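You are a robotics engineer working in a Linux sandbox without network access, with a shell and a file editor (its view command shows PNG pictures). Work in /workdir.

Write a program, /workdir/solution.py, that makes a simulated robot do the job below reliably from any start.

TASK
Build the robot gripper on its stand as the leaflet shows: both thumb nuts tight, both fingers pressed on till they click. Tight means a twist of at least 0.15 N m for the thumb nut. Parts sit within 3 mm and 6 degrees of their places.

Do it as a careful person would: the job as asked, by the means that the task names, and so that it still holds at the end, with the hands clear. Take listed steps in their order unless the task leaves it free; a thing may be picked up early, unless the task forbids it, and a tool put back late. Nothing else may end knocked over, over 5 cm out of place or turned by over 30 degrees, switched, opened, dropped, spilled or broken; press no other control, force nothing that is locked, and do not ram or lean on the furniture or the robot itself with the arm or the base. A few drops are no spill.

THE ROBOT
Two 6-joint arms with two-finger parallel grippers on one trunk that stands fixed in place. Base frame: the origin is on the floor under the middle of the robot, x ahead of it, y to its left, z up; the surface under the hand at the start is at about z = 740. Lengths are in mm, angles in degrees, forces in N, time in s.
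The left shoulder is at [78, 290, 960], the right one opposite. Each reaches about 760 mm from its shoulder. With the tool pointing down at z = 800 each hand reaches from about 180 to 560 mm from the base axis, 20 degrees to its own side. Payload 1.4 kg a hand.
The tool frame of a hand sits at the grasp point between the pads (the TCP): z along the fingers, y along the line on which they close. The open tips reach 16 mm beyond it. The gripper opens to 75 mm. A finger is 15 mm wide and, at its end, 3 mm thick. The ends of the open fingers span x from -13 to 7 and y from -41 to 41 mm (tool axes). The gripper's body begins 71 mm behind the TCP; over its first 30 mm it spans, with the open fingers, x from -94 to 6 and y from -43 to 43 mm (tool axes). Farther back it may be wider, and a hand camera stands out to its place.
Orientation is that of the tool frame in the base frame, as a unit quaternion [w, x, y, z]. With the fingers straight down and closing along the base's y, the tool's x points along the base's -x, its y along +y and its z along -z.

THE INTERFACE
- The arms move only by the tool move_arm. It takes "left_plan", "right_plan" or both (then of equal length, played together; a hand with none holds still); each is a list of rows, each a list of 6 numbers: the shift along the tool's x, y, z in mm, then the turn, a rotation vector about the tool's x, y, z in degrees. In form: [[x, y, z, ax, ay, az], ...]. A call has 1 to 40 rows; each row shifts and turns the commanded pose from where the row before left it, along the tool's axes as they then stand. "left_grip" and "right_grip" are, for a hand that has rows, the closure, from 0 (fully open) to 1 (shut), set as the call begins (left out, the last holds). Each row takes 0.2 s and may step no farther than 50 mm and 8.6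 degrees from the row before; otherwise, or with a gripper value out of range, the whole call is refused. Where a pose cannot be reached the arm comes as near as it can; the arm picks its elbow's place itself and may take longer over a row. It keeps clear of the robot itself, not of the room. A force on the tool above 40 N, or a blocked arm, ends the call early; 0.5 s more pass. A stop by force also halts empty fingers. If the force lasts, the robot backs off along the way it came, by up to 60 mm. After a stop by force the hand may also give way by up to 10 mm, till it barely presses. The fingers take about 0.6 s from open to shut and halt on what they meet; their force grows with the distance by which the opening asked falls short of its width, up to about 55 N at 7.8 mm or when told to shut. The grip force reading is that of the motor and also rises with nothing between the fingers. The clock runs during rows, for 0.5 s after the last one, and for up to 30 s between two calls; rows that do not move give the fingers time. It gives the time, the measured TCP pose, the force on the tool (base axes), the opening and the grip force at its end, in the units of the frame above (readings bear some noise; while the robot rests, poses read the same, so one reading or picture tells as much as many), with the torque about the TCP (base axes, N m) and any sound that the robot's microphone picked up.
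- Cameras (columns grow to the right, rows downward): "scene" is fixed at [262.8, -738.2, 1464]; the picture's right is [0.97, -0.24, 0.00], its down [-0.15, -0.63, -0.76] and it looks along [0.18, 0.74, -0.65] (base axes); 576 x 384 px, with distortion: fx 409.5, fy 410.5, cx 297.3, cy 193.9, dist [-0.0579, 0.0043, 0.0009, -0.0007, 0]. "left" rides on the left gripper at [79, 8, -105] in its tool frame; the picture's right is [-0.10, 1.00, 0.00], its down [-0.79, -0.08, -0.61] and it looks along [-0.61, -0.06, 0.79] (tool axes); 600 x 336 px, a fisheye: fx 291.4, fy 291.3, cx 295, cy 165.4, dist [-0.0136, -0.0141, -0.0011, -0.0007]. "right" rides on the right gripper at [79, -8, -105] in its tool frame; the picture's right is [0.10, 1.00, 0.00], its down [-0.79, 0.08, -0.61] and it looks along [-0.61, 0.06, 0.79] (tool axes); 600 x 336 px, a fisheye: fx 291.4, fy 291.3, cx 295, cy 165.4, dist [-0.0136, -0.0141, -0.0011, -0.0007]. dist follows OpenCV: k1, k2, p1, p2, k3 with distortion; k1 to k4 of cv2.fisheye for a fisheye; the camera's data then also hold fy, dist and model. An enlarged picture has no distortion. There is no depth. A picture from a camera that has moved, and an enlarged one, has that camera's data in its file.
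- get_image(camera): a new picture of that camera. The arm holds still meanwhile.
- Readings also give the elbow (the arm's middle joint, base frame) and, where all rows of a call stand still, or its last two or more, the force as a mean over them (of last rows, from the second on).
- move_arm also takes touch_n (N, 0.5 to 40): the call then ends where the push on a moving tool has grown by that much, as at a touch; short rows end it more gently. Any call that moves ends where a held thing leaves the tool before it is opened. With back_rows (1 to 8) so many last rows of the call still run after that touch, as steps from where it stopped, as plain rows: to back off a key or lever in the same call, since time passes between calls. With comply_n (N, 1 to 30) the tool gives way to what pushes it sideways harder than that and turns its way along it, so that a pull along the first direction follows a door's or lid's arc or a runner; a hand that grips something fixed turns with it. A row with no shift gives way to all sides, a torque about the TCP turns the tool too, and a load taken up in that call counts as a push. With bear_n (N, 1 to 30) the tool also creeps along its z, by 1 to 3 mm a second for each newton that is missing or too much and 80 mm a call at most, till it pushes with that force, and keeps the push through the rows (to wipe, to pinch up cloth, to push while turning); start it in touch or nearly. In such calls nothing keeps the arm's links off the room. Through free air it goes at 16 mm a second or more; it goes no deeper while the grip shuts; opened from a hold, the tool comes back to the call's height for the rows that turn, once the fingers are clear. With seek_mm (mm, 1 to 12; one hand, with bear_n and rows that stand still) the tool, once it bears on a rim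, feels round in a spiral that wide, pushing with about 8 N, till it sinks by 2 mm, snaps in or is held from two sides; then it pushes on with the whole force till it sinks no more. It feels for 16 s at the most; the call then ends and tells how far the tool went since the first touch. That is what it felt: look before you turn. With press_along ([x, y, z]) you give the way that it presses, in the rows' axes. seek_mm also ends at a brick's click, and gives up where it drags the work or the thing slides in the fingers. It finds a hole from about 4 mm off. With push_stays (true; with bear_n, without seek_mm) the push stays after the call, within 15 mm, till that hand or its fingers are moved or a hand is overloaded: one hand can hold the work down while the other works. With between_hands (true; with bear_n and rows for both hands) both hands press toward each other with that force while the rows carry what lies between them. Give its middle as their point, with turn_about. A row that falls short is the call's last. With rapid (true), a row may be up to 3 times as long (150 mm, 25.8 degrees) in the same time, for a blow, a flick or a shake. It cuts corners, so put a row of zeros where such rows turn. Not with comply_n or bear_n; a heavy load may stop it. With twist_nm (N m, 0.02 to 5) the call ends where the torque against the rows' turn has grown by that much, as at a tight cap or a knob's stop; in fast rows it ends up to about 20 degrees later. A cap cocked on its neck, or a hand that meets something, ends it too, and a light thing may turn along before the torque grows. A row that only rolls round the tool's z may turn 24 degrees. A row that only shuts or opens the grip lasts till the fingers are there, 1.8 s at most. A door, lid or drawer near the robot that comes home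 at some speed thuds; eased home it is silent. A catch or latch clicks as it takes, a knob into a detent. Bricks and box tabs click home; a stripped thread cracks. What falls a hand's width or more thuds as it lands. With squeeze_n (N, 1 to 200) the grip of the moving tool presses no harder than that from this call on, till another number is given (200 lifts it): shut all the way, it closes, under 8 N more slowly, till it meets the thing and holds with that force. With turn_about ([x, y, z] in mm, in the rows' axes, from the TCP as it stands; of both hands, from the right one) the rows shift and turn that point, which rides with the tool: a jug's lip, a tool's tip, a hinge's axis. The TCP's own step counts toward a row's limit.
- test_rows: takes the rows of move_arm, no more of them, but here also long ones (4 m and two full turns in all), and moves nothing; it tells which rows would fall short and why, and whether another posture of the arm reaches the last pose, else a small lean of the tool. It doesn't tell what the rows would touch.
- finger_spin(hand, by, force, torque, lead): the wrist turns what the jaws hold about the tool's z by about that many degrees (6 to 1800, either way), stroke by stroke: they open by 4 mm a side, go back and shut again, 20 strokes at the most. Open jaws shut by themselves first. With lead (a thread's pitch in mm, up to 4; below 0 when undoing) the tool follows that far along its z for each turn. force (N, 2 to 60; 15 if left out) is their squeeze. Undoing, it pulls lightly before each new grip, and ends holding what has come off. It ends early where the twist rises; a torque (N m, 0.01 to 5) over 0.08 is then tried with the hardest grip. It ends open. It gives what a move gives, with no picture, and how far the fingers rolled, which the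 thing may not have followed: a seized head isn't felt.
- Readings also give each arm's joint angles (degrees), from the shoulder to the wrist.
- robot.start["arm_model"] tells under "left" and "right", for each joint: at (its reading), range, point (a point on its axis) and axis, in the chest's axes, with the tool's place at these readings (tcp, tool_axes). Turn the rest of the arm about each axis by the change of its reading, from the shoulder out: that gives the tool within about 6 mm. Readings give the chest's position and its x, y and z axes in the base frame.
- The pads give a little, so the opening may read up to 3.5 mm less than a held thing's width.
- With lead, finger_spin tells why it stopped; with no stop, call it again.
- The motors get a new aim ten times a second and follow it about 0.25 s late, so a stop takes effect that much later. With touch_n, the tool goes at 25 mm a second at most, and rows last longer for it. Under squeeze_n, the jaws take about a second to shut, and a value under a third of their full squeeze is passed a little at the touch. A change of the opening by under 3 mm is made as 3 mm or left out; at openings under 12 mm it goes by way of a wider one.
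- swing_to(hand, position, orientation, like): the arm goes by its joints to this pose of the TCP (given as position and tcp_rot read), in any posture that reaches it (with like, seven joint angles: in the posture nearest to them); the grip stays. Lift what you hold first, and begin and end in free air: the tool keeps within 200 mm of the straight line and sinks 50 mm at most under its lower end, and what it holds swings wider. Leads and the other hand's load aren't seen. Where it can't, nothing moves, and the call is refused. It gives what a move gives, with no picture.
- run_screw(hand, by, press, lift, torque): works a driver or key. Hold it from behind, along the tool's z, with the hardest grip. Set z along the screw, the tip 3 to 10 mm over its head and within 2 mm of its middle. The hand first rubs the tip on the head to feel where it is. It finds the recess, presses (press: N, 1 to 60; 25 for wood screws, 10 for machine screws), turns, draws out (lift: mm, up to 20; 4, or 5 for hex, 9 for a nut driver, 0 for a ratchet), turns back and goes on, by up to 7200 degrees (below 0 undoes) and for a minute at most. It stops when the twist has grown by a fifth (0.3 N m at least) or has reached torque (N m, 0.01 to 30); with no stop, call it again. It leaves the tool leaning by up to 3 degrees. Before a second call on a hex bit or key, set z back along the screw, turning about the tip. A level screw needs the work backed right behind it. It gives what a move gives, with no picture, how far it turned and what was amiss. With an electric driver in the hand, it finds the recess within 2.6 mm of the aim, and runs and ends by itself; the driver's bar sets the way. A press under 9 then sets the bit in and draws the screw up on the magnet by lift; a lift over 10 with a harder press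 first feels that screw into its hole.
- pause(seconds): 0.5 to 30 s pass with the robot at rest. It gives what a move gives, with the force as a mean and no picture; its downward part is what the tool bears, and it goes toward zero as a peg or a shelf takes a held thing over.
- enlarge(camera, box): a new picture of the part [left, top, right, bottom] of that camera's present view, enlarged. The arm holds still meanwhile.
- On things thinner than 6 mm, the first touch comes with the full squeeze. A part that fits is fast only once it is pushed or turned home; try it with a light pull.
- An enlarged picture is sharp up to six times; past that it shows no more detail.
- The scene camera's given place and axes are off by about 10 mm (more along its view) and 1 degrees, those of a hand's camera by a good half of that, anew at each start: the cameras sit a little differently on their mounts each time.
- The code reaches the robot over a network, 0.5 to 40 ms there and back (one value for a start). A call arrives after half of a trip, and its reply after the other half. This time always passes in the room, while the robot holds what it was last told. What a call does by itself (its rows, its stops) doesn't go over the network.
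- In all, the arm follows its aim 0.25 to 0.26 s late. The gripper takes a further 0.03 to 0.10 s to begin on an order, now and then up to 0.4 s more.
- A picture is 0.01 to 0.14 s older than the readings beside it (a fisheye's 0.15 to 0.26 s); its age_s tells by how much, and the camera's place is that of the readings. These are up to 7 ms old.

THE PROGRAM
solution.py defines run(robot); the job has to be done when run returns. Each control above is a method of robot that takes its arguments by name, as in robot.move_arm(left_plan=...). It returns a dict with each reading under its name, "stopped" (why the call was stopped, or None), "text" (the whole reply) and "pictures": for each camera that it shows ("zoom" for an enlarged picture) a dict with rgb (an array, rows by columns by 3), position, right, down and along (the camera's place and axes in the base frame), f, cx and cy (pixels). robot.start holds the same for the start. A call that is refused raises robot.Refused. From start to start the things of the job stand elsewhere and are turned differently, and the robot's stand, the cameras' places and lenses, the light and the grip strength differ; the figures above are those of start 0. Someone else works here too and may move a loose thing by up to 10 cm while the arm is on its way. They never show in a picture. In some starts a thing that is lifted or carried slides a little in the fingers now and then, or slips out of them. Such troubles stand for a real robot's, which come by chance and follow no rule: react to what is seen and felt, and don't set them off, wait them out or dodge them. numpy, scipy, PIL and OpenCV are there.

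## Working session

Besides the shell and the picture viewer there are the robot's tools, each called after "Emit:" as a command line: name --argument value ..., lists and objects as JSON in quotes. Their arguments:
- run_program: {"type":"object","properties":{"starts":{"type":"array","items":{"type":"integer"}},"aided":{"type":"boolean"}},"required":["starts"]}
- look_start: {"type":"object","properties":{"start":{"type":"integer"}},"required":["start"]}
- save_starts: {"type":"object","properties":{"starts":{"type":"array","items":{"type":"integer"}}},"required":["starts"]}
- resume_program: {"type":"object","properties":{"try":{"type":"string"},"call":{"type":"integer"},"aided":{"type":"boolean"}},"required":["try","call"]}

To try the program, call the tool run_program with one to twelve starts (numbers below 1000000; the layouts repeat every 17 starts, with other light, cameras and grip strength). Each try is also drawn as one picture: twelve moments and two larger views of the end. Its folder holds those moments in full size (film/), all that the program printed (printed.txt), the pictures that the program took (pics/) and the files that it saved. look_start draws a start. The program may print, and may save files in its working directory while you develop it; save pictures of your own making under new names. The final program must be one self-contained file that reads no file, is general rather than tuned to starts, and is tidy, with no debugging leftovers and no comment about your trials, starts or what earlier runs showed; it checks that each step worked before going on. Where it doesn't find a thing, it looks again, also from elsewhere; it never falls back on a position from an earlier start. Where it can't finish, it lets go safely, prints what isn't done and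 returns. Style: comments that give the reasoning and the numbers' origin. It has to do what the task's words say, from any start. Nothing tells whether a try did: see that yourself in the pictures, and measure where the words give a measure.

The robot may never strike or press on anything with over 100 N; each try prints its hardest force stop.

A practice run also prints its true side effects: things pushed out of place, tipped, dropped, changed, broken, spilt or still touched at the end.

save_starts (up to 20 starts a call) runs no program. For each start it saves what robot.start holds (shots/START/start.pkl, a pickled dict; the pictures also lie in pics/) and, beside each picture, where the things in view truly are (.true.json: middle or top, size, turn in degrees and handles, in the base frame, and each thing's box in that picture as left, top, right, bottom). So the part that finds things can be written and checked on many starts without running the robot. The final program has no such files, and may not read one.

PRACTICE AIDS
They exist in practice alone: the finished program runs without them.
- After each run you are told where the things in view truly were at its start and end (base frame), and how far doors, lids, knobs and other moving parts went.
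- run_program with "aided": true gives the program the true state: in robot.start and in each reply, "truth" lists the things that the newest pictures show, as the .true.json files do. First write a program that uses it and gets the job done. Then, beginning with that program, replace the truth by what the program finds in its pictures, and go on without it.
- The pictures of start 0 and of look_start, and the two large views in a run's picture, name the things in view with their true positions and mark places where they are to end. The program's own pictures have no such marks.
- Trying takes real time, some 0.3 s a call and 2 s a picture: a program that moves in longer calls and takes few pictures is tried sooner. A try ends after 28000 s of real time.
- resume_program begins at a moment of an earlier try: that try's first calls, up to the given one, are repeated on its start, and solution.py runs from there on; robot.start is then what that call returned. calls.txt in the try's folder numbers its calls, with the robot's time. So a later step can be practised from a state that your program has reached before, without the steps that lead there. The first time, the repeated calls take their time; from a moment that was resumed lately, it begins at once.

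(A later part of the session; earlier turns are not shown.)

```bash
cd /workdir; cat src/e_arm.py
```

```text
from d_shapes import *


# ----------------------------------------------------------------------------------------------
# One arm: its readings, its errors, and moves that allow for the friction in its joints.
# ----------------------------------------------------------------------------------------------

# A joint follows only once its aim leads it by a dead band. Degrees, from slow moves both ways all
# over the workspace: a fixed part, and a part for each 300 mm of the hand's lever about the joint.
BAND = np.array([0.37, 0.05, 0.30, 0.60, 0.70, 0.58])
BAND_PER_LOAD = np.array([0.0, 0.92, 0.50, 0.90, 0.30, 0.0])
SAG = np.array([0.0, -0.08, -0.18, 0.0, 0.0, 0.0])  # where the middle of the band lies, for each 300 mm
STIFFNESS = np.radians([80.0, 80.0, 80.0, 10.0, 10.0, 10.0]) * 1000  # N mm for each degree of lead

# What sets the true pose apart from the read one, with usual values and their spread: the joints'
# zeros (6), their sag under the hand's weight (6), their play (6), the camera's seat on the hand (6),
# and the shift (3) and tilt (2) of the arm's foot.
USUAL_ERRORS = np.r_[0, 0, -0.5, 0, 0, 0, 0, 0.42, 0.49, 1.13, 1.84, 0, -0.19, -0.05, -0.02, -0.05, -0.12, -0.12,
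                     np.zeros(6), 2.77, -0.43, -2.37, 0, -0.86]
ERROR_SPREAD = np.r_[0.45, 0.2, 0.25, 2.7, 1.5, 2.2, 0.01, 0.1, 0.15, 0.2, 0.4, 0.01, np.full(6, 0.03),
                     4, 4, 9, 0.45, 0.45, 0.45, 1.3, 1.3, 1.3, 0.22, 0.22]

# The robot stops a hand that comes near its own body. These balls on the hand (x, y, z, radius) and
# this corner of the shoulder beam (x, lowest z, highest z) match what test_rows tells, to about 12 mm.
GUARD_BALLS = np.array([(-22, 32, -46, 34), (-22, -32, -46, 34), (-73, 0, -149, 46), (79, 0, -125, 15), (0, 0, 0, 6)], float)
GUARD_BEAM = 171, 800, 864
UPPER_ARM_RADIUS = 54


class Halt(Exception):
    """A step can't go on as planned."""


class Arm:
    def __init__(self, robot, side):
        self.robot, self.side = robot, side
        self.told = Chain(robot.start["arm_model"][side], np.array(robot.start["chest position"], float))
        # The readings are best for a hand that hangs 330 mm before its shoulder, whatever the zeros are.
        hanging = pose(rot_y(180), self.told.foot * [1, 1, 0] + [330, 0, 900])
        self.drift = self.told.jacobian(self.told.joints(hanging))[:3]
        self.errors = USUAL_ERRORS.copy()
        self.forget_fix()
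        self.lens = robot.start["pictures"][side]
        self.trim = np.zeros((2, 6))  # what the dead bands lately came to beyond BAND, backward and forward
        self.kick = np.tile([0.12, 0, 0, -0.1, -0.05, 0], (2, 1))  # the same for short pulses
        self.opening = OPEN  # as ordered
        self.greys = []  # the middling colour of each wide picture, which is the table's
        self.held, self.span = None, 0.0  # (thing, its pose in the tool frame), and its width there
        self.lost_aim = True  # the commanded pose is known only roughly until the next swing_to
        self.snapped = False  # whether the microphone has caught a snap
        self.take(robot.start)
        self.aim = self.read.copy()
        self.told_mount = inv(self.told.tool(self.read)) @ camera_pose(self.lens)

    def take(self, reply):
        """Merge the joint readings (good to 0.04 degrees) with the pose reading (0.15 mm, 0.05 degrees)."""
        q = np.array(reply[self.side + "_joint angles"], float)[JOINTS]
        told = pose(Rotation.from_quat(np.roll(reply[self.side + "_tcp_rot"], -1)).as_matrix(),
                    reply[self.side + "_position"])
        T, weight = self.told.tool(q), np.repeat([0.04 / 0.15, 0.04 / 0.05], 3)
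        J = self.told.jacobian(q) * weight[:, None]
        miss = np.r_[told[:3, 3] - T[:3, 3], turn_of(told[:3, :3] @ T[:3, :3].T)] * weight
        self.read = q + np.linalg.solve(J.T @ J + np.eye(6), J.T @ miss)
        self.width = float(reply[self.side + "_width"])
        self.force = np.array(reply[self.side + "_contact_force"], float)
        self.moment = np.array(reply[self.side + "_moment"], float)
        self.reply = reply
        self.snapped = self.snapped or "snap" in reply.get("text", "")

    # The true pose ---------------------------------------------------------------------------

    def true_chain(self, errors):
        return self.told.as_built(errors[24:27] - self.drift @ errors[:6], errors[27:])

    def forget_fix(self):
        """Close pictures correct the chain for one place and posture; go back to the one for all places."""
        self.chain, self.fixed = self.true_chain(self.errors), False

    def loads(self, q):
        """The lever of the hand's weight about each joint, in units of 300 mm."""
        places, turns = self.told.links(q)
        weight = places[3] + 55 * turns[3][..., 2]
        levers = [np.sum((weight - p) * turns[0][..., 0], -1) for p in places[:3]]
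        nod = -self.chain.sign * np.cross(turns[1][..., 0], weight - places[3])[..., 2]
        return np.stack([0 * nod] + levers + [nod, 0 * nod], -1) / 300

    def band(self, q):
        return BAND + BAND_PER_LOAD * np.abs(self.loads(q))

    def lift(self, q):
        """The lead that bears the part in hand, which the robot's own controller knows nothing of."""
        weight = self.held[0].kind.mass * 9.81 if self.held else 0.0
        return np.degrees(self.told.jacobian(q)[2]) * weight / STIFFNESS

    def at_rest(self):
        """The aims that lie in the middle of the dead bands."""
        return self.read + SAG * self.loads(self.read) + self.lift(self.read)

    def slack(self):
        """Where each joint stands in its play, from -1 to 1."""
        return np.clip((self.aim - self.read) / (0.7 * self.band(self.read)), -1, 1)

    def bias(self, q, slack, errors=None):
        errors = self.errors if errors is None else errors
        return errors[:6] + errors[6:12] * self.loads(q) + errors[12:18] * slack

    def joints(self):
        return self.read + self.bias(self.read, self.slack())

    def tool(self):
        return self.chain.tool(self.joints())

    def mount(self, errors=None):
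        return self.told_mount @ delta((self.errors if errors is None else errors)[18:24])

    def camera(self):
        return self.tool() @ self.mount()

    def margin(self, q):
        """Degrees from true joint angles to the limits, which hold for the read ones; 3 mm to the
        robot's guard count as a degree."""
        read = q - self.errors[:6]
        (shoulder, elbow, _, wrist), turns = self.told.links(np.nan_to_num(read))
        balls = wrist[..., None, :] + (self.told.hand + GUARD_BALLS[:, :3]) @ np.swapaxes(turns[3], -1, -2)
        front, low, high = GUARD_BEAM
        beam = np.hypot(np.maximum(balls[..., 0] - front, 0), np.maximum(np.abs(balls[..., 2] - (low + high) / 2) - (high - low) / 2, 0))
        to, along = balls - shoulder[..., None, :], unit(elbow - shoulder)[..., None, :]
        upper = norm(to - np.maximum((to * along).sum(-1), -60)[..., None] * along) - UPPER_ARM_RADIUS
        return np.minimum(self.chain.margin(read), ((np.minimum(beam, upper) - GUARD_BALLS[:, 3]).min(-1) - 8) / 3)

    # Moves -----------------------------------------------------------------------------------

    def send(self, aims, opening=None, **options):
        """Play commanded joint angles, a row for each; steps that are too long for a row are split.
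        Tells whether the call ran to its end."""
        rows, before, longest = [], self.aim, 3 if options.get("rapid") else 1
        was = self.aim, self.read  # dev
        for aim in aims:
            for count in range(1, 60):
                tools = self.told.tool(np.linspace(before, aim, count + 1))
                steps = np.array([delta_of(inv(a) @ b) for a, b in zip(tools, tools[1:])])
                if norm(steps[:, :3]).max() < 49 * longest and norm(steps[:, 3:]).max() < 8.5 * longest:
                    break
            rows += steps.tolist()
            before = aim
        if opening is not None:
            self.opening = float(np.clip(opening, 0, OPEN))
        for first in range(0, len(rows), 40):
            order = {self.side + "_plan": rows[first:first + 40], self.side + "_grip": 1 - self.opening / OPEN}
            self.take(self.robot.move_arm(**order, **options))
            if self.reply["stopped"] or "out of reach" in self.reply["text"]:
                self.aim, self.lost_aim = self.read.copy(), True
                return False
        self.aim = np.array(before, float)
        DATA('send', side=self.side, was=was, aims=aims, read=self.read, band=self.band(self.read), loads=self.loads(self.read), held=self.held and self.held[0].kind.name, trim=self.trim, force=self.force)  # dev
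        return True

    def lead(self, path):
        """The aims under which the true joints follow a path: each moving joint is led by its dead
        band, and one that has nothing to do keeps its aim. Also gives each joint's last direction."""
        start = self.joints()
        path = np.vstack([start, path])
        moving = np.ptp(path, axis=0) > 0.025
        aims, way, now = [], np.zeros(6), self.aim - start
        for before, q in zip(path, path[1:]):
            way = np.where(moving & (np.abs(q - before) > 0.004), np.sign(q - before), way)
            band = self.band(q) + np.where(way > 0, self.trim[1], self.trim[0])
            aims.append(np.where(way != 0, q - self.bias(q, way) + way * band + self.lift(q), start + now))
        return np.array(aims), way

    def follow(self, path, opening=None, rest=1, free=True, **options):
        """Move along true joint angles, and stand still for rest rows. In free air, what the joints
        fall short by goes into the dead bands for the next move."""
        aims, way = self.lead(path)
        done = self.send(np.vstack([aims, np.tile(aims[-1], (rest, 1))]), opening, **options)
        DATA('follow', goal=path[-1], got=self.joints(), way=way, free=free, rest=rest, J=self.chain.jacobian(self.joints()))  # dev
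        if done and free and rest:
            short = np.clip((path[-1] - self.joints()) * way, -0.5, 0.5)
            self.trim = np.clip(self.trim + 0.35 * short * [way < 0, way > 0], -0.5, 0.5)
        return done

    def paced(self, corners, step=42.0):
        """A joint path through corners, at step mm a row, easing off toward its end."""
        corners = np.vstack([self.joints(), corners])
        fine = np.vstack([np.linspace(a, b, 12, endpoint=False) for a, b in zip(corners, corners[1:])] + [corners[-1]])
        tools = self.chain.tool(fine)
        turned = np.degrees(norm((tools[1:, :3, :3] - tools[:-1, :3, :3]).reshape(-1, 9)) / np.sqrt(2))
        along = np.r_[0, np.cumsum(np.maximum(norm(np.diff(tools[:, :3, 3], axis=0)), 5.6 * turned) + 1e-6)]
        marks, pace = [along[-1]], min(step, 3.0)
        while marks[-1] > 1.3 * pace:
            marks.append(marks[-1] - pace)
            pace = min(step, 2.4 * pace)
        return np.array([np.interp(marks[::-1], along, angle) for angle in fine.T]).T

    def straight(self, goal, start=None):
        """Joint angles along the straight line to a tool pose, 6 mm apart at most."""
        start = self.tool() if start is None else start
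        change = turn_of(goal[:3, :3] @ start[:3, :3].T)
        shares = np.linspace(0, 1, int(max(norm(goal[:3, 3] - start[:3, 3]) / 6, norm(change) / 3)) + 2)[1:]
        path = self.chain.joints(poses(np.array([turn(s * change) for s in shares]) @ start[:3, :3],
                                       start[:3, 3] + np.outer(shares, goal[:3, 3] - start[:3, 3])))
        if self.margin(path).min() < 0.5:
            raise Halt("out of the %s arm's reach" % self.side)
        return path

    def glide(self, goal, step=14.0, opening=None, **options):
        return self.follow(self.paced(self.straight(goal), step), opening, **options)

    def nudge(self, point, miss, tolerance):
        """Make up for a small miss (shift of a point, turn) with as few joints as will do, since each
        adds an error of its own. A joint that is led steadily sticks and then jumps by half a degree, so
        it gets a pulse instead; afterwards all aims rest in the middle of their dead bands."""
        J, miss = self.chain.jacobian(self.joints(), point) / tolerance[:, None], miss / tolerance
        cost, step = miss @ miss, None
        for mask in range(1, 64):
            used = (mask >> np.arange(6)) % 2 == 1
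            tried = np.zeros(6)
            tried[used] = np.linalg.solve(J[:, used].T @ J[:, used] + 0.02 * np.eye(used.sum()), J[:, used].T @ miss)
            left = np.sum((J @ tried - miss) ** 2) + np.sum((J * used * (0.04 + 0.15 * np.abs(tried))) ** 2)
            if left < cost:
                cost, step = left, tried
        if step is None:
            return False
        way, before = np.sign(step), self.joints()
        rest = self.at_rest()
        pulse = rest + way * (self.band(self.read) + np.where(way > 0, self.kick[1], self.kick[0])) + step / 0.75
        self.send([pulse, pulse, rest + step])
        short = np.clip((step - self.joints() + before) * way, -0.3, 0.3)
        self.kick = np.clip(self.kick + 0.8 * short * [way < 0, way > 0], -0.6, 1.0)
        LOG('   nudge', step, self.joints() - before)  # dev
        return True

    def push(self, point, force, rows=4):
        """Lead the joints so far that the hand pushes with a force (N, base axes) at a point."""
        torque = np.degrees(self.chain.jacobian(self.joints(), point)[:3].T @ force)
        aim = self.read + torque / STIFFNESS + np.tanh(torque / STIFFNESS / 0.3) * self.band(self.read)
        return self.send(np.vstack([np.linspace(self.aim, aim, rows + 1)[1:], aim, aim]))

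    def relax(self, rows=1, opening=None):
        """Take the lead off all joints, so that the hand bears on nothing."""
        return self.send(np.linspace(self.aim, self.at_rest(), rows + 1)[1:], opening)

    def wait(self, rows=1, opening=None, **options):
        return self.send(np.tile(self.aim, (rows, 1)), opening, **options)

    def find_aim(self):
        """Rows are steps from the commanded pose, which drifts from the one reckoned here by about 1 mm in
        30 calls, and which a stop leaves unknown. A swing to the very place of the hand fixes it again."""
        aim = self.at_rest()
        T = self.told.tool(aim)
        try:
            self.take(self.robot.swing_to(hand=self.side, position=T[:3, 3].tolist(),
                                          orientation=np.roll(Rotation.from_matrix(T[:3, :3]).as_quat(), 1).tolist(),
                                          like=np.insert(aim, 2, 0).tolist()))
        except self.robot.Refused:
            return
        if not self.reply["stopped"]:
            self.aim, self.lost_aim = aim, False

    # Pictures --------------------------------------------------------------------------------

    def pixel(self, point):
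        """Where a point (camera frame) lies in the plain fisheye picture."""
        angle = np.arctan2(norm(point[..., :2]), point[..., 2])
        bent = angle * (1 + sum(k * angle ** (2 * i + 2) for i, k in enumerate(self.lens["dist"])))
        return self.lens["f"] * bent[..., None] * unit(point[..., :2]) + [self.lens["cx"], self.lens["cy"]]

    def picture(self, centre, radius):
        """An enlarged picture of a ball round centre (base frame), with the state of the arm."""
        seen = apply(inv(self.camera()), centre)
        size = np.array(self.lens["rgb"].shape[1::-1])
        half = np.clip(self.lens["f"] * np.arctan(radius / norm(seen)), 50, size[1] / 2)  # 50: sixfold
        middle = np.clip(self.pixel(seen), half, size - half)
        box = np.r_[middle - half, middle + half].round().astype(int).tolist()
        picture = Picture(self.robot.enlarge(camera=self.side, box=box)["pictures"]["zoom"])
        picture.arm, picture.read, picture.slack = self, self.read.copy(), self.slack()
        picture.pose, picture.hand = self.camera(), (hand_model(round(self.width, 1)), inv(self.mount()))
        if radius >= 100 or not self.greys:
            self.greys.append(np.median(picture.logs[::4, ::4].reshape(-1, 3), 0))
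        picture.grey = np.median(self.greys, 0)
        return picture
```

```bash
cd /workdir; cat src/f_space.py src/g_look.py
```

```text
from e_arm import *
from itertools import islice, product


# ----------------------------------------------------------------------------------------------
# The room round the arms: what stands where, how much air a pose leaves, and ways through it.
# ----------------------------------------------------------------------------------------------

FAR = 40.0  # gaps are not told apart beyond this
CELL = 10.0  # surface points are first tried in bunches of this size
BUNCH = 0.87 * CELL  # how far a point may lie from its bunch's middle
LIFTS = [(4, 0), (8, 0), (14, 0), (10, 10), (22, 0), (16, 16), (30, 10), (20, 30)]  # degrees: up, and back
SIDESTEPS = np.array([length * rot_z(a) @ rot_y(slant) @ Z for length in (35, 90) for slant in (0, 25, 55, 85)
                      for a in range(0, 360, 45 if slant else 360)])


class Thing:
    """Something that stands on the table or in the gripper being built. kind is None for a fixture."""

    def __init__(self, kind, where, model=None, likely=1.0):
        self.kind, self.pose, self.model = kind, where, model or kind.model
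        self.likely = likely  # how well the pictures bear it out, from 0 to 1
        self.built = False

    def middle(self):
        return apply(self.pose, self.model.middle)

    def __repr__(self): return '%s@%s/%.2f' % (self.kind.name if self.kind else 'fix', self.middle().round().astype(int).tolist(), self.likely)  # dev


class Bulk:
    """Convex pieces packed into one array, for a quick lower bound of the distance to them."""

    def __init__(self, pieces):
        planes = [(p if isinstance(p, Hull) else Hull(p.corners)).planes for p in pieces]
        most = max(len(p) for p in planes)
        self.planes = np.array([np.resize(p, (most, 4)) for p in planes], np.float32)

    def depth(self, points):
        return (self.planes[..., :3] @ points.T.astype(np.float32) + self.planes[..., 3:]).max(1).min(0)


JAW_BULK, BODY_BULK = Bulk(ONE_JAW.pieces), Bulk(PALM.pieces + CAMERA_BOOM.pieces)


@lru_cache(maxsize=None)
def bulk_of(model):
    return Bulk(model.pieces)


@lru_cache(maxsize=None)
def bunches(model):
    """The middles of the cells that a model's skin passes through, and each skin point's cell."""
    cells, index = np.unique(np.floor(model.skin() / CELL), axis=0, return_inverse=True)
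    return (cells + 0.5) * CELL, index.ravel()


def hand_depth(points, width):
    folded = np.c_[points[:, 0], np.abs(points[:, 1]) - width / 2, points[:, 2]]
    return np.minimum(JAW_BULK.depth(folded), BODY_BULK.depth(points))


def hand_corners(width):
    jaw = ONE_JAW.corners + [0, width / 2, 0]
    return np.vstack([jaw, jaw * [1, -1, 1], PALM.corners, CAMERA_BOOM.corners])


def least_depth(depth, model, T):
    """The least of depth(points) over the skin of a model that stands at T."""
    middles, index = bunches(model)
    rough = depth(apply(T, middles))
    near = rough < min(rough.min() + 2 * BUNCH, FAR + BUNCH)
    return float(depth(apply(T, model.skin()[near[index]])).min()) if near.any() else FAR


HAND_BALLS = np.array([(-44, 0, -115, 45), (-44, 0, -65, 80), (-15, 35, -20, 35), (-15, -35, -20, 35),
                       (0, 0, 0, 45), (35, 0, -110, 25), (86, 0, -113, 28)], float)
BALL_RADII = np.r_[55, 55, 50, 50, 50, 50, 42, 42, 42, HAND_BALLS[:, 3]]


def arm_balls(arm, q):
    """The middles of balls that cover an arm: nine for its links, then those of the hand."""
    (shoulder, elbow, hinge, wrist), turns = arm.chain.links(q)
    middles = [(shoulder + elbow) / 2] + [elbow + s * (hinge - elbow) for s in (0, 0.25, 0.5, 0.75, 1)]
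    middles += [wrist + s * turns[1][..., 0] for s in (0, 55, -55)]
    middles += [wrist + turns[3] @ (arm.chain.hand + ball[:3]) for ball in HAND_BALLS]
    return np.stack(middles, -2)


class Room:
    def __init__(self, robot):
        self.robot = robot
        self.arms = [Arm(robot, side) for side in ("left", "right")]
        self.table = 740.0
        self.things = []
        self.walls = [block((-200, 125), 420, (0, 1000))]  # the robot's trunk and shoulder beam
        self.random = np.random.default_rng(1)

    def other(self, arm):
        return self.arms[arm is self.arms[0]]

    def holder(self, thing):
        return next((arm for arm in self.arms if arm.held and arm.held[0] is thing), None)

    def standing(self, skip=()):
        held = [arm.held[0] for arm in self.arms if arm.held]
        return [t for t in self.things if t not in skip and t not in held]

    def hand_gap(self, T, width, skip=(), floor=True):
        """Air between a hand and the table, the walls and the things."""
        corners = apply(T, hand_corners(width))
        gap = min([FAR] + [wall.depth(corners).min() for wall in self.walls])
        if floor:
            gap = min(gap, corners[:, 2].min() - self.table)
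        back = inv(T)
        things = self.standing(skip)
        if things:
            reach = hand_depth(apply(back, [t.middle() for t in things]), width)
            for thing, distance in zip(things, reach):
                if distance - thing.model.radius < gap:
                    gap = min(gap, least_depth(lambda p: hand_depth(p, width), thing.model, back @ thing.pose))
        return gap

    def part_gap(self, model, T, skip=(), floor=True):
        """Air between a part at T and everything else."""
        corners = apply(T, model.corners)
        gap = min([FAR] + [wall.depth(corners).min() for wall in self.walls])
        if floor:
            gap = min(gap, corners[:, 2].min() - self.table)
        for thing in self.standing(skip):
            if norm(thing.middle() - apply(T, model.middle)) - thing.model.radius - model.radius < gap:
                gap = min(gap, least_depth(bulk_of(model).depth, thing.model, inv(T) @ thing.pose))
        return gap

    def hidden(self, eye, marks, skip=()):
        """Which of some points lie behind a thing, seen from an eye."""
        lost, middle = np.zeros(len(marks), bool), marks.mean(0)
        for thing in self.standing(skip):
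            if norm(thing.middle() - (eye + middle) / 2) < thing.model.radius + norm(eye - middle) / 2:
                lost |= thing.model.hit(apply(inv(thing.pose), eye), (marks - eye) @ thing.pose[:3, :3])[0] < 0.99
        return lost

    def link_gap(self, arm, q):
        """Air round the forearm and the wrist."""
        balls, radii = arm_balls(arm, q)[3:9], BALL_RADII[3:9]
        gap = min([FAR, (balls[:, 2] - radii).min() - self.table] + [(w.depth(balls) - radii).min() for w in self.walls[1:]])
        for thing in self.standing():
            if (norm(balls - thing.middle()) - radii).min() - thing.model.radius < gap:
                gap = min(gap, (bulk_of(thing.model).depth(apply(inv(thing.pose), balls)) - radii).min())
        return gap

    def arms_gap(self, arm, q, other_q=None):
        """Air between the two arms and their loads, for one or many joint angles q of the first."""
        covers = []
        for one, angles in ((arm, q), (self.other(arm), self.other(arm).joints() if other_q is None else other_q)):
            balls, radii = arm_balls(one, angles), BALL_RADII
            if one.held:
                thing, grip = one.held
                load = (one.chain.tool(angles) @ np.r_[apply(grip, thing.model.middle), 1])[..., None, :3]
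                balls, radii = np.concatenate([balls, load], -2), np.r_[radii, thing.model.radius]
            covers.append((balls, radii))
        (a, ra), (b, rb) = covers
        return (norm(a[..., None, :] - b) - ra[:, None] - rb).min((-2, -1))

    def gap(self, arm, q, alone=False):
        """Air round an arm, as it is now opened and laden, at joint angles q."""
        T = arm.chain.tool(q)
        gap = min(self.hand_gap(T, arm.width if arm.held else max(arm.width, arm.opening)), self.link_gap(arm, q))
        if arm.held:
            gap = min(gap, self.part_gap(arm.held[0].model, T @ arm.held[1]))
        return gap if alone else min(gap, self.arms_gap(arm, q) - 10)

    def route(self, arm, goal, tight=False):
        """Corners of a free way in joint space, or None. It keeps air all round; near an end that has
        less, the air only has to grow with the distance from that end. tight: make do with less air."""
        start, (air, growth) = arm.joints(), (10.0, 0.07) if tight else (22.0, 0.2)
        ends = [(arm.chain.tool(q)[:3, 3], self.gap(arm, q)) for q in (start, goal)]
        least_margin = min(3.0, arm.margin(start), arm.margin(goal)) - 0.5

        def free(a, b):
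            path = np.linspace(a, b, int(np.abs((b - a) * [10, 10, 8, 5, 4, 2.5]).sum() / 16) + 2)
            if arm.margin(path).min() < least_margin:
                return False
            for q in path[np.argsort(np.arange(len(path)) % 4, kind="stable")]:
                place = arm.chain.tool(q)[:3, 3]
                if self.gap(arm, q) < min([air] + [gap - 1.0 + growth * norm(place - end) for end, gap in ends]):
                    return False
            return True

        def raised(q, by, back):
            """Lifted from the shoulder, which is always in reach, and drawn in by the elbow."""
            q = q + [0, -by - back, 1.3 * back, -0.3 * back, 0, 0]
            return np.clip(q, arm.chain.limits[:, 0] + 6, arm.chain.limits[:, 1] - 6)

        def ways_out(q, sidestep):
            """(cost, corners) of free ways up from an end, if need be after a straight step into more air."""
            firsts = [[q]]
            if sidestep:
                steps = arm.chain.joints(poses(np.eye(3), SIDESTEPS) @ arm.chain.tool(q))
                steps = sorted(steps[arm.margin(steps) > least_margin], key=lambda p: -self.gap(arm, p))
                firsts += [[q, p] for p in islice((p for p in steps if free(q, p)), 2)]
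            ways = [(6 * len(first), first) for first in firsts]
            ways += [(cost + by + back / 2, way + [raised(way[-1], by, back)]) for cost, way in ways for by, back in LIFTS]
            return [(cost, way) for cost, way in ways if len(way) == 1 or free(*way[-2:])]

        if free(start, goal):
            return [goal]
        for sidestep in (False, True):
            pairs = product(ways_out(start, sidestep), ways_out(goal, sidestep))
            for (_, out), (_, into) in sorted(pairs, key=lambda pair: pair[0][0] + pair[1][0])[1:200]:
                if free(out[-1], into[-1]):
                    return out[1:] + into[::-1]
        return None

    def travel(self, arm, goal, opening=None, rest=1):
        """Bring an arm to joint angles by a free way; the other arm makes room where it has to."""
        if not arm.margin(goal) > 0:
            raise Halt("out of the %s arm's reach" % arm.side)
        if arm.lost_aim and self.gap(arm, arm.joints()) > 20:
            arm.find_aim()
        corners = self.route(arm, goal) if self.arms_gap(arm, goal) > 25 else None
        if corners is None and not self.other(arm).held and self.park(self.other(arm)):
            corners = self.route(arm, goal)
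        corners = corners or self.route(arm, goal, tight=True)
        if corners is None:
            raise Halt("no free way for the %s arm" % arm.side)
        if not arm.follow(arm.paced(corners), opening, rest):
            raise Halt("the %s arm met something on its way" % arm.side)

    def park(self, arm):
        """Draw an arm back to its own side, high over the table."""
        goal = np.array([-12.0, 0.0, 85.0, 75.0, 90.0, 0.0])
        corners = self.route(arm, goal) or self.route(arm, goal, tight=True)
        return corners is not None and arm.follow(arm.paced(corners), rest=0)
from f_space import *
from scipy.optimize import least_squares


# ----------------------------------------------------------------------------------------------
# Looking: where to put a camera, finding the stand, and learning the arms' errors from it.
# ----------------------------------------------------------------------------------------------

def lock_on(picture, model, guesses, reach, hiders, spread):
    """A model's pose in the camera from rough guesses: slide each over the picture, fit the best ones."""
    slid = sorted(((*best_shift(picture, [(model, T)], reach, hiders), T) for T in guesses), key=lambda s: -s[1])
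    found = []
    for change, _, T in slid[:3]:
        result = fit([(picture, model, hiders)], lambda v: [change @ T @ delta(v)], spread)
        found.append((change @ T @ delta(result.values), result))
    return max(found, key=lambda f: f[1].share)


def on_plane(picture, pixels, height):
    """Where the lines of sight through pixels meet a level plane (base frame)."""
    rays = picture.rays(pixels) @ picture.pose[:3, :3].T
    return picture.pose[:3, 3] + rays * ((height - picture.pose[2, 3]) / np.minimum(rays[..., 2:], -1e-3))


class Sight(Room):
    def __init__(self, robot):
        super().__init__(robot)
        self.stand = None
        self.sightings = []  # (arm, joints, slack, stand's pose in the camera, weight matrix)
        self.jaw_sightings = []  # (arm, tool's pose in the camera, weight matrix)

    def viewpoints(self, arm, target, distance, elevation, aside=(-8, 8), above=(6, 16), count=3000):
        """Reachable joint angles that point the camera at a target, with each one's camera place.

        The target is put above the picture's middle by some degrees, where the jaws don't hide it."""
        draw = lambda span: self.random.uniform(*span, count)
        to = target - arm.chain.foot
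        # At no pitch and roll the camera looks level, and upside down as it does on a hand that hangs.
        level = np.array([[0.0, 0, 1], [1, 0, 0], [0, 1, 0]])
        gaze = spin(2, np.degrees(np.arctan2(to[1], to[0])) + draw((-100, 100))) @ spin(1, draw(elevation))
        axes = gaze @ spin(0, draw((-35, 35))) @ level @ spin(0, -draw(above)) @ spin(1, draw(aside))
        places = target - gaze[:, :, 0] * draw(distance)[:, None]
        q = arm.chain.joints(poses(axes, places) @ inv(arm.mount()))
        good = arm.margin(q) > 5
        return q[good], places[good]

    def go_first(self, arm, candidates, costs, accept=None, tries=250):
        """Go to the cheapest joint angles that are free, acceptable and have a way to them."""
        ways = 0
        for k in np.argsort(costs)[:tries]:
            q = candidates[k]
            if self.gap(arm, q, alone=True) < 25 or (self.other(arm).held and self.arms_gap(arm, q) < 40):
                continue
            if accept is None or accept(q):
                try:
                    self.travel(arm, q, rest=2)
                    return True
                except Halt:
                    ways += 1
                    if ways == 4 or arm.lost_aim:
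                        break
        return False

    def effort(self, arm, q):
        """Roughly the seconds of travel to joint angles, and more if the other arm has to move away."""
        crowded = norm(arm.chain.tool(q)[..., :3, 3] - self.other(arm).tool()[:3, 3]) < 260
        return np.abs((q - arm.joints()) * [10, 10, 8, 5, 5, 5]).max(-1) / 200 + 2.0 * crowded

    def look_at(self, arm, target, radius, distance, elevation):
        """A picture of a place from the nearest free viewpoint, or None."""
        q, _ = self.viewpoints(arm, target, distance, elevation)
        return arm.picture(target, radius) if self.go_first(arm, q, self.effort(arm, q)) else None

    # The stand -------------------------------------------------------------------------------

    def find_stand(self):
        """The stand is the one big blue thing. Until it is found, the hands stay 230 mm over the table,
        clear of its 115 mm studs, and short of the leaflet."""
        for x, y, pitch in ((290, 130, 0), (330, 250, 12), (260, 60, 15), (380, 330, 0)):
            for arm in self.arms:
                side = -arm.chain.sign
                tool = pose(rot_z(-25 * side) @ rot_y(180 - pitch), (x, y * side, self.table + 250))
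                self.travel(arm, arm.chain.joints(tool), OPEN, rest=2)
                picture = arm.picture(apply(arm.camera(), [0, 0, 100.0]), 1e3)
                if self.spot_stand(picture):
                    return
        raise Halt("the stand is nowhere to be seen")

    def spot_stand(self, picture):
        blue = picture.tints["navy"].astype(np.uint8)
        _, _, boxes, middles = cv2.connectedComponentsWithStats(cv2.dilate(blue, np.ones((9, 9), np.uint8)))
        for k in 1 + np.argsort(-boxes[1:, 4])[:2]:
            place = on_plane(picture, middles[k], self.table)
            guesses = [inv(picture.pose) @ pose(rot_z(a), place) for a in range(0, 360, 6)]
            T, result = lock_on(picture, STAND, guesses, 0.15 * picture.f, [picture.hand], [30] * 3 + [5] * 3)
            if result.share > 0.45 and result.counts[0] > 80:
                seen = picture.pose @ T
                self.stand = Thing(None, pose(rot_z(heading(seen)), (*seen[:2, 3], self.table + FEET)), STAND)
                self.things.append(self.stand)
                self.note_stand(picture, T, result)
                return True
        return False

    def note_stand(self, picture, T, result):
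        # The arm's pose repeats to about 0.6 mm and 0.1 degrees, however sharp the picture is.
        doubt = result.covariance + np.diag(np.repeat([0.6, 0.1], 3) ** 2)
        self.sightings.append((picture.arm, picture.read, picture.slack, T, np.linalg.inv(np.linalg.cholesky(doubt))))
        self.adjust()

    def see_jaws(self, arm):
        """The jaws in the hand's own camera tie that camera to the tool."""
        picture = arm.picture(arm.tool()[:3, 3], 70)
        model, T = picture.hand
        slid = best_shift(picture, [picture.hand], 0.12 * picture.f)[0] @ T
        T = pose(T[:3, :3], slid[:3, 3])
        result = fit([(picture, model, ())], lambda v: [T @ delta(v)], [4] * 3 + [0.8] * 3, reaches=(14, 10, 6, 3))
        if result.share > 0.35:
            doubt = result.covariance + np.diag(np.repeat([0.3, 0.4], 3) ** 2)
            self.jaw_sightings.append((arm, T @ delta(result.values), np.linalg.inv(np.linalg.cholesky(doubt))))

    def adjust(self):
        """Find the errors of both arms, and the stand's place, that explain all sightings best."""
        guess = self.stand.pose
        count = len(USUAL_ERRORS)

        def unpack(v):
            errors = {arm: USUAL_ERRORS + ERROR_SPREAD * v[k * count:][:count] for k, arm in enumerate(self.arms)}
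            x, y, z, a = v[-4:]
            return errors, pose(rot_z(heading(guess) + 5 * a), (guess[0, 3] + 50 * x, guess[1, 3] + 50 * y, 740 + FEET + 0.7 * z))

        def misses(v):
            errors, stand = unpack(v)
            out = [v]
            for arm in self.arms:
                mount = arm.mount(errors[arm])
                own = [s for s in self.sightings if s[0] is arm]
                if own:
                    q, slack = np.array([s[1] for s in own]), np.array([s[2] for s in own])
                    cameras = arm.true_chain(errors[arm]).tool(q + arm.bias(q, slack, errors[arm])) @ mount
                    out += [s[4] @ delta_of(inv(camera @ s[3]) @ stand) for s, camera in zip(own, cameras)]
                out += [weight @ delta_of(inv(mount @ T)) for a, T, weight in self.jaw_sightings if a is arm]
            return np.concatenate(out)

        start = np.r_[np.concatenate([(arm.errors - USUAL_ERRORS) / ERROR_SPREAD for arm in self.arms]), np.zeros(4)]
        errors, self.stand.pose = unpack(least_squares(misses, start, loss="soft_l1", f_scale=2.5, max_nfev=15).x)
        self.table = self.stand.pose[2, 3] - FEET
        for arm in self.arms:
            arm.errors = errors[arm]
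            arm.forget_fix()

    def calibrate(self, views=5):
        """The readings put a hand several degrees from where it is, so each arm looks at the stand from
        postures as unlike as possible. The first views are from far off, while the errors are unknown."""
        for arm in self.arms:
            self.see_jaws(arm)
        for arm in self.arms:
            visited = []
            for attempt in range(2 * views):
                known = sum(s[0] is arm for s in self.sightings)
                if known >= views:
                    break
                target = apply(self.stand.pose, [0, -10, 45.0])
                q, _ = self.viewpoints(arm, target, (330, 420) if known < 2 else (230, 400),
                                       (40, 75) if known < 2 else (22, 85), aside=(-20, 20), above=(4, 18))
                tips = arm.chain.tool(q)[:, :3, 3]
                high = (tips[:, 2] > self.table + (190 if known < 2 else 125)) & (tips[:, 0] < target[0] + 30)
                q = q[high]
                novelty = np.min([norm((q - v) * [2, 1, 1, 1, 1, 0.6]) for v in visited or [arm.joints()]], 0)
                if not self.go_first(arm, q, -novelty if visited else novelty):
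                    continue
                visited.append(arm.joints())
                picture = arm.picture(target, 130 if known < 2 else 100)
                T = inv(picture.pose) @ self.stand.pose
                guesses = [T @ pose(rot_z(a)) for a in ((0, -3, 3, -6, 6) if known < 3 else (0,))]
                T, result = lock_on(picture, STAND, guesses, (0.2 if known < 3 else 0.06) * picture.f,
                                    [picture.hand], [15] * 3 + [3] * 3)
                if result.share > 0.45 and result.counts[0] > 100:
                    self.note_stand(picture, T, result)
            if sum(s[0] is arm for s in self.sightings) < 3:
                raise Halt("the %s camera can't make out the stand" % arm.side)
            self.see_jaws(arm)
            self.adjust()
```

```bash
cd /workdir; cat src/h_find.py
```

```text
from g_look import *


# ----------------------------------------------------------------------------------------------
# Finding the parts: blobs that nothing known accounts for are tried against the kit's shapes.
# ----------------------------------------------------------------------------------------------

EASEL_MODEL = Model([EASEL])
# Right shapes score about 0.45 to 0.9 and wrong ones up to 0.55: a middling score needs a second view.
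LIKELY, SURE = 0.36, 0.62


def disc(radius):
    return cv2.getStructuringElement(cv2.MORPH_ELLIPSE, (2 * int(radius) + 1,) * 2)


def silhouette(picture, solids, grow=0):
    """The pixels that (model, pose in the camera) pairs cover, grown by so many pixels."""
    mask = np.zeros(picture.rgb.shape[:2], np.uint8)
    for model, T in solids:
        for piece in model.pieces:
            seen = apply(T, piece.corners)
            if seen[:, 2].max() > 20:
                seen[:, 2] = np.maximum(seen[:, 2], 20)
                cv2.fillConvexPoly(mask, cv2.convexHull(picture.pixels(seen).round().astype(np.int32)), 1)
    return cv2.dilate(mask, disc(grow)) > 0


def settle(picture, model, W, hiders, spread, reaches=(9, 5, 3)):
    """Fit a model that stands near W (base frame); spread is about its middle, in base axes."""
    middle, back = apply(W, model.middle), inv(picture.pose)
    moved = lambda v: about(middle, v) @ W
    result = fit([(picture, model, hiders)], lambda v: [back @ moved(v)], spread, reaches=reaches)
    return moved(result.values), result


def likeness(picture, model, T, hiders):
    """The share of a model's visible pixels that have the tint they should, and the share that is visible."""
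    corners = picture.pixels(apply(T, model.corners))
    pixels = np.stack(np.meshgrid(*np.linspace(corners.min(0), corners.max(0), 26).T), -1).reshape(-1, 2)
    back = inv(T)
    depth, piece = model.hit(back[:3, 3], picture.rays(pixels) @ back[:3, :3].T)
    pixels, depth, piece = pixels[piece >= 0], depth[piece >= 0], piece[piece >= 0]
    seen = picture.holds(pixels)
    for other, where in hiders:
        back = inv(where)
        seen &= other.hit(back[:3, 3], picture.rays(pixels) @ back[:3, :3].T)[0] > depth
    if not seen.any():
        return 0.0, 0.0
    right = [max(picture.tints[model.pieces[k].tint][v, u], 0.7 * picture.tints["glare"][v, u])
             for (u, v), k in zip(pixels[seen].astype(int), piece[seen])]
    return float(np.mean(right)), float(seen.mean())


class Finder(Sight):
    def __init__(self, robot):
        super().__init__(robot)
        self.easel = None

    def missing(self):
        return [kind for kind in KINDS if sum(t.kind is kind for t in self.things) < kind.count]

    def loose(self, kind):
        return [t for t in self.standing() if t.kind is kind and not t.built]

    def hiders(self, picture, skip=()):
        """All that is known to stand in a picture, the hands' loads included."""
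        back = inv(picture.pose)
        solids = [picture.hand] + [(t.model, back @ t.pose) for t in self.standing(skip)]
        solids += [(a.held[0].model, back @ a.tool() @ a.held[1]) for a in self.arms if a.held and a.held[0] not in skip]
        solids += [(hand_model(round(a.width, 1)), back @ a.tool()) for a in self.arms if a is not picture.arm]
        cone = np.arctan(norm(picture.size / 2 + np.abs(picture.centre - picture.size / 2)) / picture.f)
        middles = [(apply(T, model.middle), model.radius) for model, T in solids]
        return [solid for solid, (m, r) in zip(solids, middles)
                if norm(m) < r or np.arccos(m[2] / norm(m)) - np.arcsin(r / norm(m)) < cone]

    # The leaflet -----------------------------------------------------------------------------

    def set_easel(self, T, spare=0.0):
        """Keep clear of the easel, of spare mm to both its sides, and of the room's wall behind it."""
        wide = EASEL.corners + np.sign(EASEL.corners) * [spare, 0, 0]
        self.walls[1:] = [Hull(apply(T, wide)), Hull(apply(T, block(900, (200, 300), (0, 600)).corners))]

    def find_easel(self, pictures):
        """The card has a white margin; beside it and before it lies the darker table."""
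        across, up = np.linspace(-205, 205, 30), np.linspace(8, 110, 8)
        inside = np.vstack([np.c_[across, np.full(30, 2.0), np.full(30, 6.5)]]
                           + [np.c_[np.full(8, x), up / 2, 3 + up * 0.866] for x in (-206, 206)])
        outside = np.vstack([inside[:30] * [1, 0, 0] - [0, 5, 0], inside[30:] * [216 / 206, 1, 1]])
        grid = np.stack(np.meshgrid(np.arange(-120, 121, 5), np.arange(110, 260, 4), np.arange(-9, 9.1, 1.2)), -1).reshape(-1, 3)
        places = self.stand.pose @ poses(spin(2, grid[:, 2]), grid * [1, 1, 0])
        score = np.zeros(len(grid))
        for picture in pictures:
            T = inv(picture.pose) @ places
            white = np.where(silhouette(picture, self.hiders(picture), 4), 0, picture.tints["white"] - 0.5)
            for points, sign in ((inside, 1), (outside, -1)):
                seen = np.swapaxes(T[:, :3, :3] @ points.T + T[:, :3, 3:], 1, 2)
                score += sign * sample(white.astype(np.float32), picture.pixels(seen)).sum(1)
        if score.max() < 12:
            return False
        self.easel = places[score.argmax()]
        self.set_easel(self.easel, 5)
        return True

    # Loose things ----------------------------------------------------------------------------

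    def table_in(self, picture):
        """The pixels that show the table top: the hull of its grey, less the easel."""
        cells = np.stack(np.meshgrid(*(np.arange(0, n, 4) for n in picture.size)), -1)
        u, v, _ = np.moveaxis(apply(inv(self.stand.pose), on_plane(picture, cells, self.table)), -1, 0)
        grey = picture.tints["table"][::4, ::4] & (np.abs(u) < 700) & (v > -330) & (v < 420)
        grey = cv2.erode(grey.astype(np.uint8), disc(2))
        mask = np.zeros(picture.rgb.shape[:2], np.uint8)
        if grey.any():
            hand = silhouette(picture, [picture.hand])[::4, ::4] & (cv2.dilate(grey, disc(40)) > 0)
            cv2.fillConvexPoly(mask, cv2.convexHull(cells[(grey > 0) | hand].astype(np.int32)), 1)
        if self.easel is not None:
            mask[silhouette(picture, [(EASEL_MODEL, inv(picture.pose) @ self.easel)], 8)] = 0
        return cv2.erode(mask, disc(4)) > 0

    def blobs(self, picture, key, area):
        """Patches of a key tint, or of edges, that no known thing covers: (mask, middle) each, big ones first."""
        scale = picture.f / norm(on_plane(picture, picture.centre, self.table) - picture.pose[:3, 3])  # pixels a mm
        if key == "grey":
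            dx, dy = picture.slopes
            mask = cv2.blur((dx * dx + dy * dy).sum(-1), (3, 3)) > 4.5 ** 2
        else:
            mask = cv2.morphologyEx(picture.tints[key].astype(np.uint8), cv2.MORPH_OPEN, disc(2)) > 0
        mask &= area & ~silhouette(picture, self.hiders(picture), 3.5 * scale)
        mask = cv2.morphologyEx(mask.astype(np.uint8), cv2.MORPH_CLOSE, disc(4 * scale))
        count, labels, boxes, _ = cv2.connectedComponentsWithStats(mask)
        return [(labels == k, boxes[k, :2] + boxes[k, 2:4] / 2, boxes[k, 2:4]) for k in 1 + np.argsort(-boxes[1:, 4])
                if boxes[k, 4] > 90 * scale ** 2 and boxes[k, 2:4].min() > 7 * scale]

    def lay(self, picture, model, W, pixel):
        """A pose over the table's origin, moved along the table until the model's middle lies at a pixel."""
        middle = apply(W, model.middle)
        return shift(*(on_plane(picture, pixel, self.table + middle[2]) - middle)) @ W

    def match(self, picture, blob, kind, rests, hiders):
        """The best (score, likelihood, pose) of a kind for a blob, over its rests and headings."""
        mask, middle, size = blob
        model, back = kind.model, inv(picture.pose)
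        radius = picture.f * model.radius / norm(on_plane(picture, middle, self.table) - picture.pose[:3, 3])
        if size.max() < (1.0 if kind.key == "grey" else 0.6) * radius:
            return 0.0, 0.0, None
        reach = min(0.35 * radius + 0.5 * abs(norm(size) - 2 * radius) + 6, 90)
        coarse = 3 if radius < 70 else 5
        slid = []
        for rest in rests:
            period = 360.0 if abs(rest[2, 2]) < 0.99 else kind.pattern if kind.period or kind.pattern < 360 else 1.0
            for angle in np.linspace(0, period, int(np.radians(period) * radius / (2.6 * coarse)) + 1, endpoint=False):
                W = pose(rot_z(angle)) @ rest
                T = back @ self.lay(picture, model, W, middle)
                change, score = best_shift(picture, [(model, T)], reach, coarse=coarse)
                slid.append((score, rest, self.lay(picture, model, W, picture.pixels(apply(change @ T, model.middle)))))
        best = 0.0, 0.0, None
        for _, rest, W in sorted(slid, key=lambda s: -s[0])[:4]:
            W, result = settle(picture, model, W, hiders, [4, 4, 1.2, 0.6, 0.6, 6])
            tinted, visible = likeness(picture, model, back @ W, hiders)
            covered = (mask & silhouette(picture, [(model, back @ W)], 3 + 0.04 * radius)).sum() / mask.sum()
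            likely = result.share * tinted * min(1.0, visible / 0.75) * min(1.0, covered / 0.8)
            if likely * (1 + covered) > best[0]:
                level = pose(rot_z(heading(W @ inv(rest)))) @ rest
                best = likely * (1 + covered), likely, self.lay(picture, model, level, picture.pixels(apply(back @ W, model.middle)))
        return best

    def recheck(self, picture, thing):
        """How well a picture bears out a thing within 6 mm of its known place, and its pose by that
        picture; None if the picture doesn't show that place well."""
        hiders, T = self.hiders(picture, [thing]), inv(picture.pose) @ thing.pose
        if not picture.holds(picture.pixels(apply(T, thing.model.corners)), 10).all():
            return None
        if likeness(picture, thing.model, T, hiders)[1] < 0.8:
            return None
        middle = apply(T, thing.model.middle)
        change, _ = best_shift(picture, [(thing.model, T)], 6 * picture.f / middle[2], hiders)
        slid = on_plane(picture, picture.pixels(apply(change, middle)), thing.middle()[2]) - thing.middle()
        W, result = settle(picture, thing.model, shift(*slid) @ thing.pose, hiders, [3, 3, 0.8, 0.4, 0.4, 4])
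        return result.share * likeness(picture, thing.model, inv(picture.pose) @ W, hiders)[0], W

    def review(self, picture, wanted, skip=()):
        """Bring the known things up to date with a picture. What was in doubt, or is not where it
        was, has to be found anew. Gives the places of the blobs that are left unexplained. wanted: kinds
        with the ways they may lie, or None for whatever is missing, any way up."""
        doubted = []
        for thing in self.standing(skip):
            if not thing.built and thing.model is not REST and thing is not self.stand:
                seen = self.recheck(picture, thing)
                if seen and (thing.likely < SURE and thing.model not in HOLDER_SET or seen[0] < 0.22):
                    doubted.append(thing)
                    doubted += [t for t in self.things if t.model is REST and norm(t.middle() - thing.middle()) < 25]
                elif seen and seen[0] > LIKELY and thing.likely < SURE:
                    thing.likely = 1 - (1 - thing.likely) * (1 - seen[0])
        self.things = [t for t in self.things if t not in doubted]
        LOG('review', doubted)  # dev
        if not wanted:
            known = [t.model for t in self.things]
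            wanted = [(kind, rests) for kind, rests in ANY_WAY
                      if all(known.count(model) < (member.count if member else 1) for member, model, _ in kind.members)]
        area, left = self.table_in(picture), []
        rim = ~cv2.erode((area & ~silhouette(picture, [picture.hand])).astype(np.uint8), disc(8), borderValue=0).astype(bool)
        for key in ("orange", "brass", "blue", "wood", "black", "green", "grey"):
            for blob in self.blobs(picture, key, area)[:8]:
                hiders = self.hiders(picture)
                if silhouette(picture, hiders)[blob[0]].mean() > 0.5:
                    continue
                found = [self.match(picture, blob, kind, rests, hiders) + (kind,) for kind, rests in wanted if kind.key == key]
                _, likely, W, kind = max(found, key=lambda f: f[0], default=(0, 0, None, None))
                LOG('  blob', key, on_plane(picture, blob[1], 750)[:2].round(), [(f[3].name, round(f[1], 2)) for f in found if f[1] > 0.2])  # dev
                if likely > LIKELY and abs(W[1, 3]) < 660 and min(w.depth(W[None, :3, 3])[0] for w in self.walls) > 0:
                    # A blob that runs out of view may be a corner of something bigger.
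                    self.enter(kind, W, likely * (0.85 if rim[blob[0]].any() else 1), doubted)
                elif not rim[blob[0]].any():
                    left.append(on_plane(picture, blob[1], self.table + 10))
        return left

    def enter(self, kind, W, likely, doubted):
        """Note a find, unless it overlaps something more likely. One too many of a kind puts the others in doubt."""
        for member, model, offset in kind.members:
            new = Thing(member, W @ offset, model, likely)
            for old in doubted:
                if old.model is model and norm(old.middle() - new.middle()) < 12:
                    new.likely = 1 - (1 - likely) * (1 - old.likely)
            clashes = [t for t in self.standing() if norm(t.middle() - new.middle()) < t.model.radius + model.radius
                       and (t.model is model or not any({t.model, model} <= s for s in (HOLDER_SET, REST_SET)))
                       and least_depth(bulk_of(t.model).depth, model, inv(t.pose) @ new.pose) < -2]
            if all(t.likely < new.likely for t in clashes):
                self.things = [t for t in self.things if t not in clashes]
                alike = [t for t in self.standing() if t.model is model and not t.built]
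                if sum(t.model is model for t in self.things) >= (member.count if member else 1):
                    for thing in alike if new.likely >= SURE else ():
                        thing.likely = min(thing.likely, 0.5)
                    new.likely = min(new.likely, 0.6)
                self.things.append(new)

    def scan(self, place, wanted, radius=150, turn_taken=0):
        """Look at a place on the table with the arm that has the easier way there, or on odd turns
        with the other one; gives what review() does."""
        arms = sorted((a for a in self.arms if not a.held), key=lambda a: norm(place - a.chain.foot))
        if turn_taken % 2 and norm(place - arms[-1].chain.foot) < 650:
            arms.reverse()
        distance = (330, 420) if radius > 100 else (220, 340)
        for arm in arms:
            picture = self.look_at(arm, place, radius, distance, (35, 60) if turn_taken else (45, 80))
            if picture:
                return self.review(picture, wanted)
        return []

    def survey(self, places, wanted, needed=KINDS):
        """Look over places until nothing that is needed is missing, and again at all that is in doubt."""
        places, odd, looks = list(places), [], []
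        looked = lambda place: sum(norm(place - p) < 35 for p in looks)
        for _ in range(90):
            lacking = any(kind in needed for kind in self.missing())
            doubts = [t.middle() for t in self.standing() if t.likely < SURE and t.kind and looked(t.middle()) < 3]
            odd = [p for p in odd if looked(p) < 2 and all(norm(t.middle() - p) > 0.8 * t.model.radius for t in self.things)]
            if lacking and places:
                odd += self.scan(places.pop(0), wanted)
            elif doubts or (lacking and odd):
                place = min(doubts or odd, key=lambda p: min(norm(p - a.tool()[:3, 3]) for a in self.arms))
                odd += self.scan(place, wanted, 100, looked(place))
                looks.append(place)
            else:
                break
        for kind in KINDS:
            alike = sorted((t for t in self.things if t.kind is kind), key=lambda t: -t.likely - t.built)
            self.things = [t for t in self.things if t not in alike[kind.count:]]
        for thing in self.things:
            thing.likely = max(thing.likely, SURE)
        return not any(kind in needed for kind in self.missing())

    def tiles(self, offset=0.0):
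        """Places about 190 mm apart that cover the table but for the leaflet, in the order of a sweep by each arm."""
        sweep = [(280, 100), (280, 310), (280, 520), (460, 520), (640, 500), (640, 300), (460, 310), (460, 100), (640, 95)]
        places = [np.array([x + offset, side * (y - offset), self.table]) for side in (1, -1) for x, y in sweep]
        return [p for p in places if self.walls[1].depth(p + [0, 0, 5]) > -20]

    def find_all(self):
        """Find the stand, the arms' errors, the leaflet's easel and the whole kit."""
        self.find_stand()
        self.set_easel(self.stand.pose @ shift(15, 135, 0), 90)  # wherever it may stand
        self.calibrate()
        for attempt in range(3):
            corners = [apply(self.stand.pose, [u, 190, 20]) for u in (-210, 210)]
            pictures = [self.look_at(arm, p, 170, (340, 450), (30, 55)) for arm, p in zip(self.arms, corners)]
            if self.find_easel([p for p in pictures if p]):
                break
        return self.survey(self.tiles(), LAID_OUT) or self.survey(self.tiles(70), None)
```

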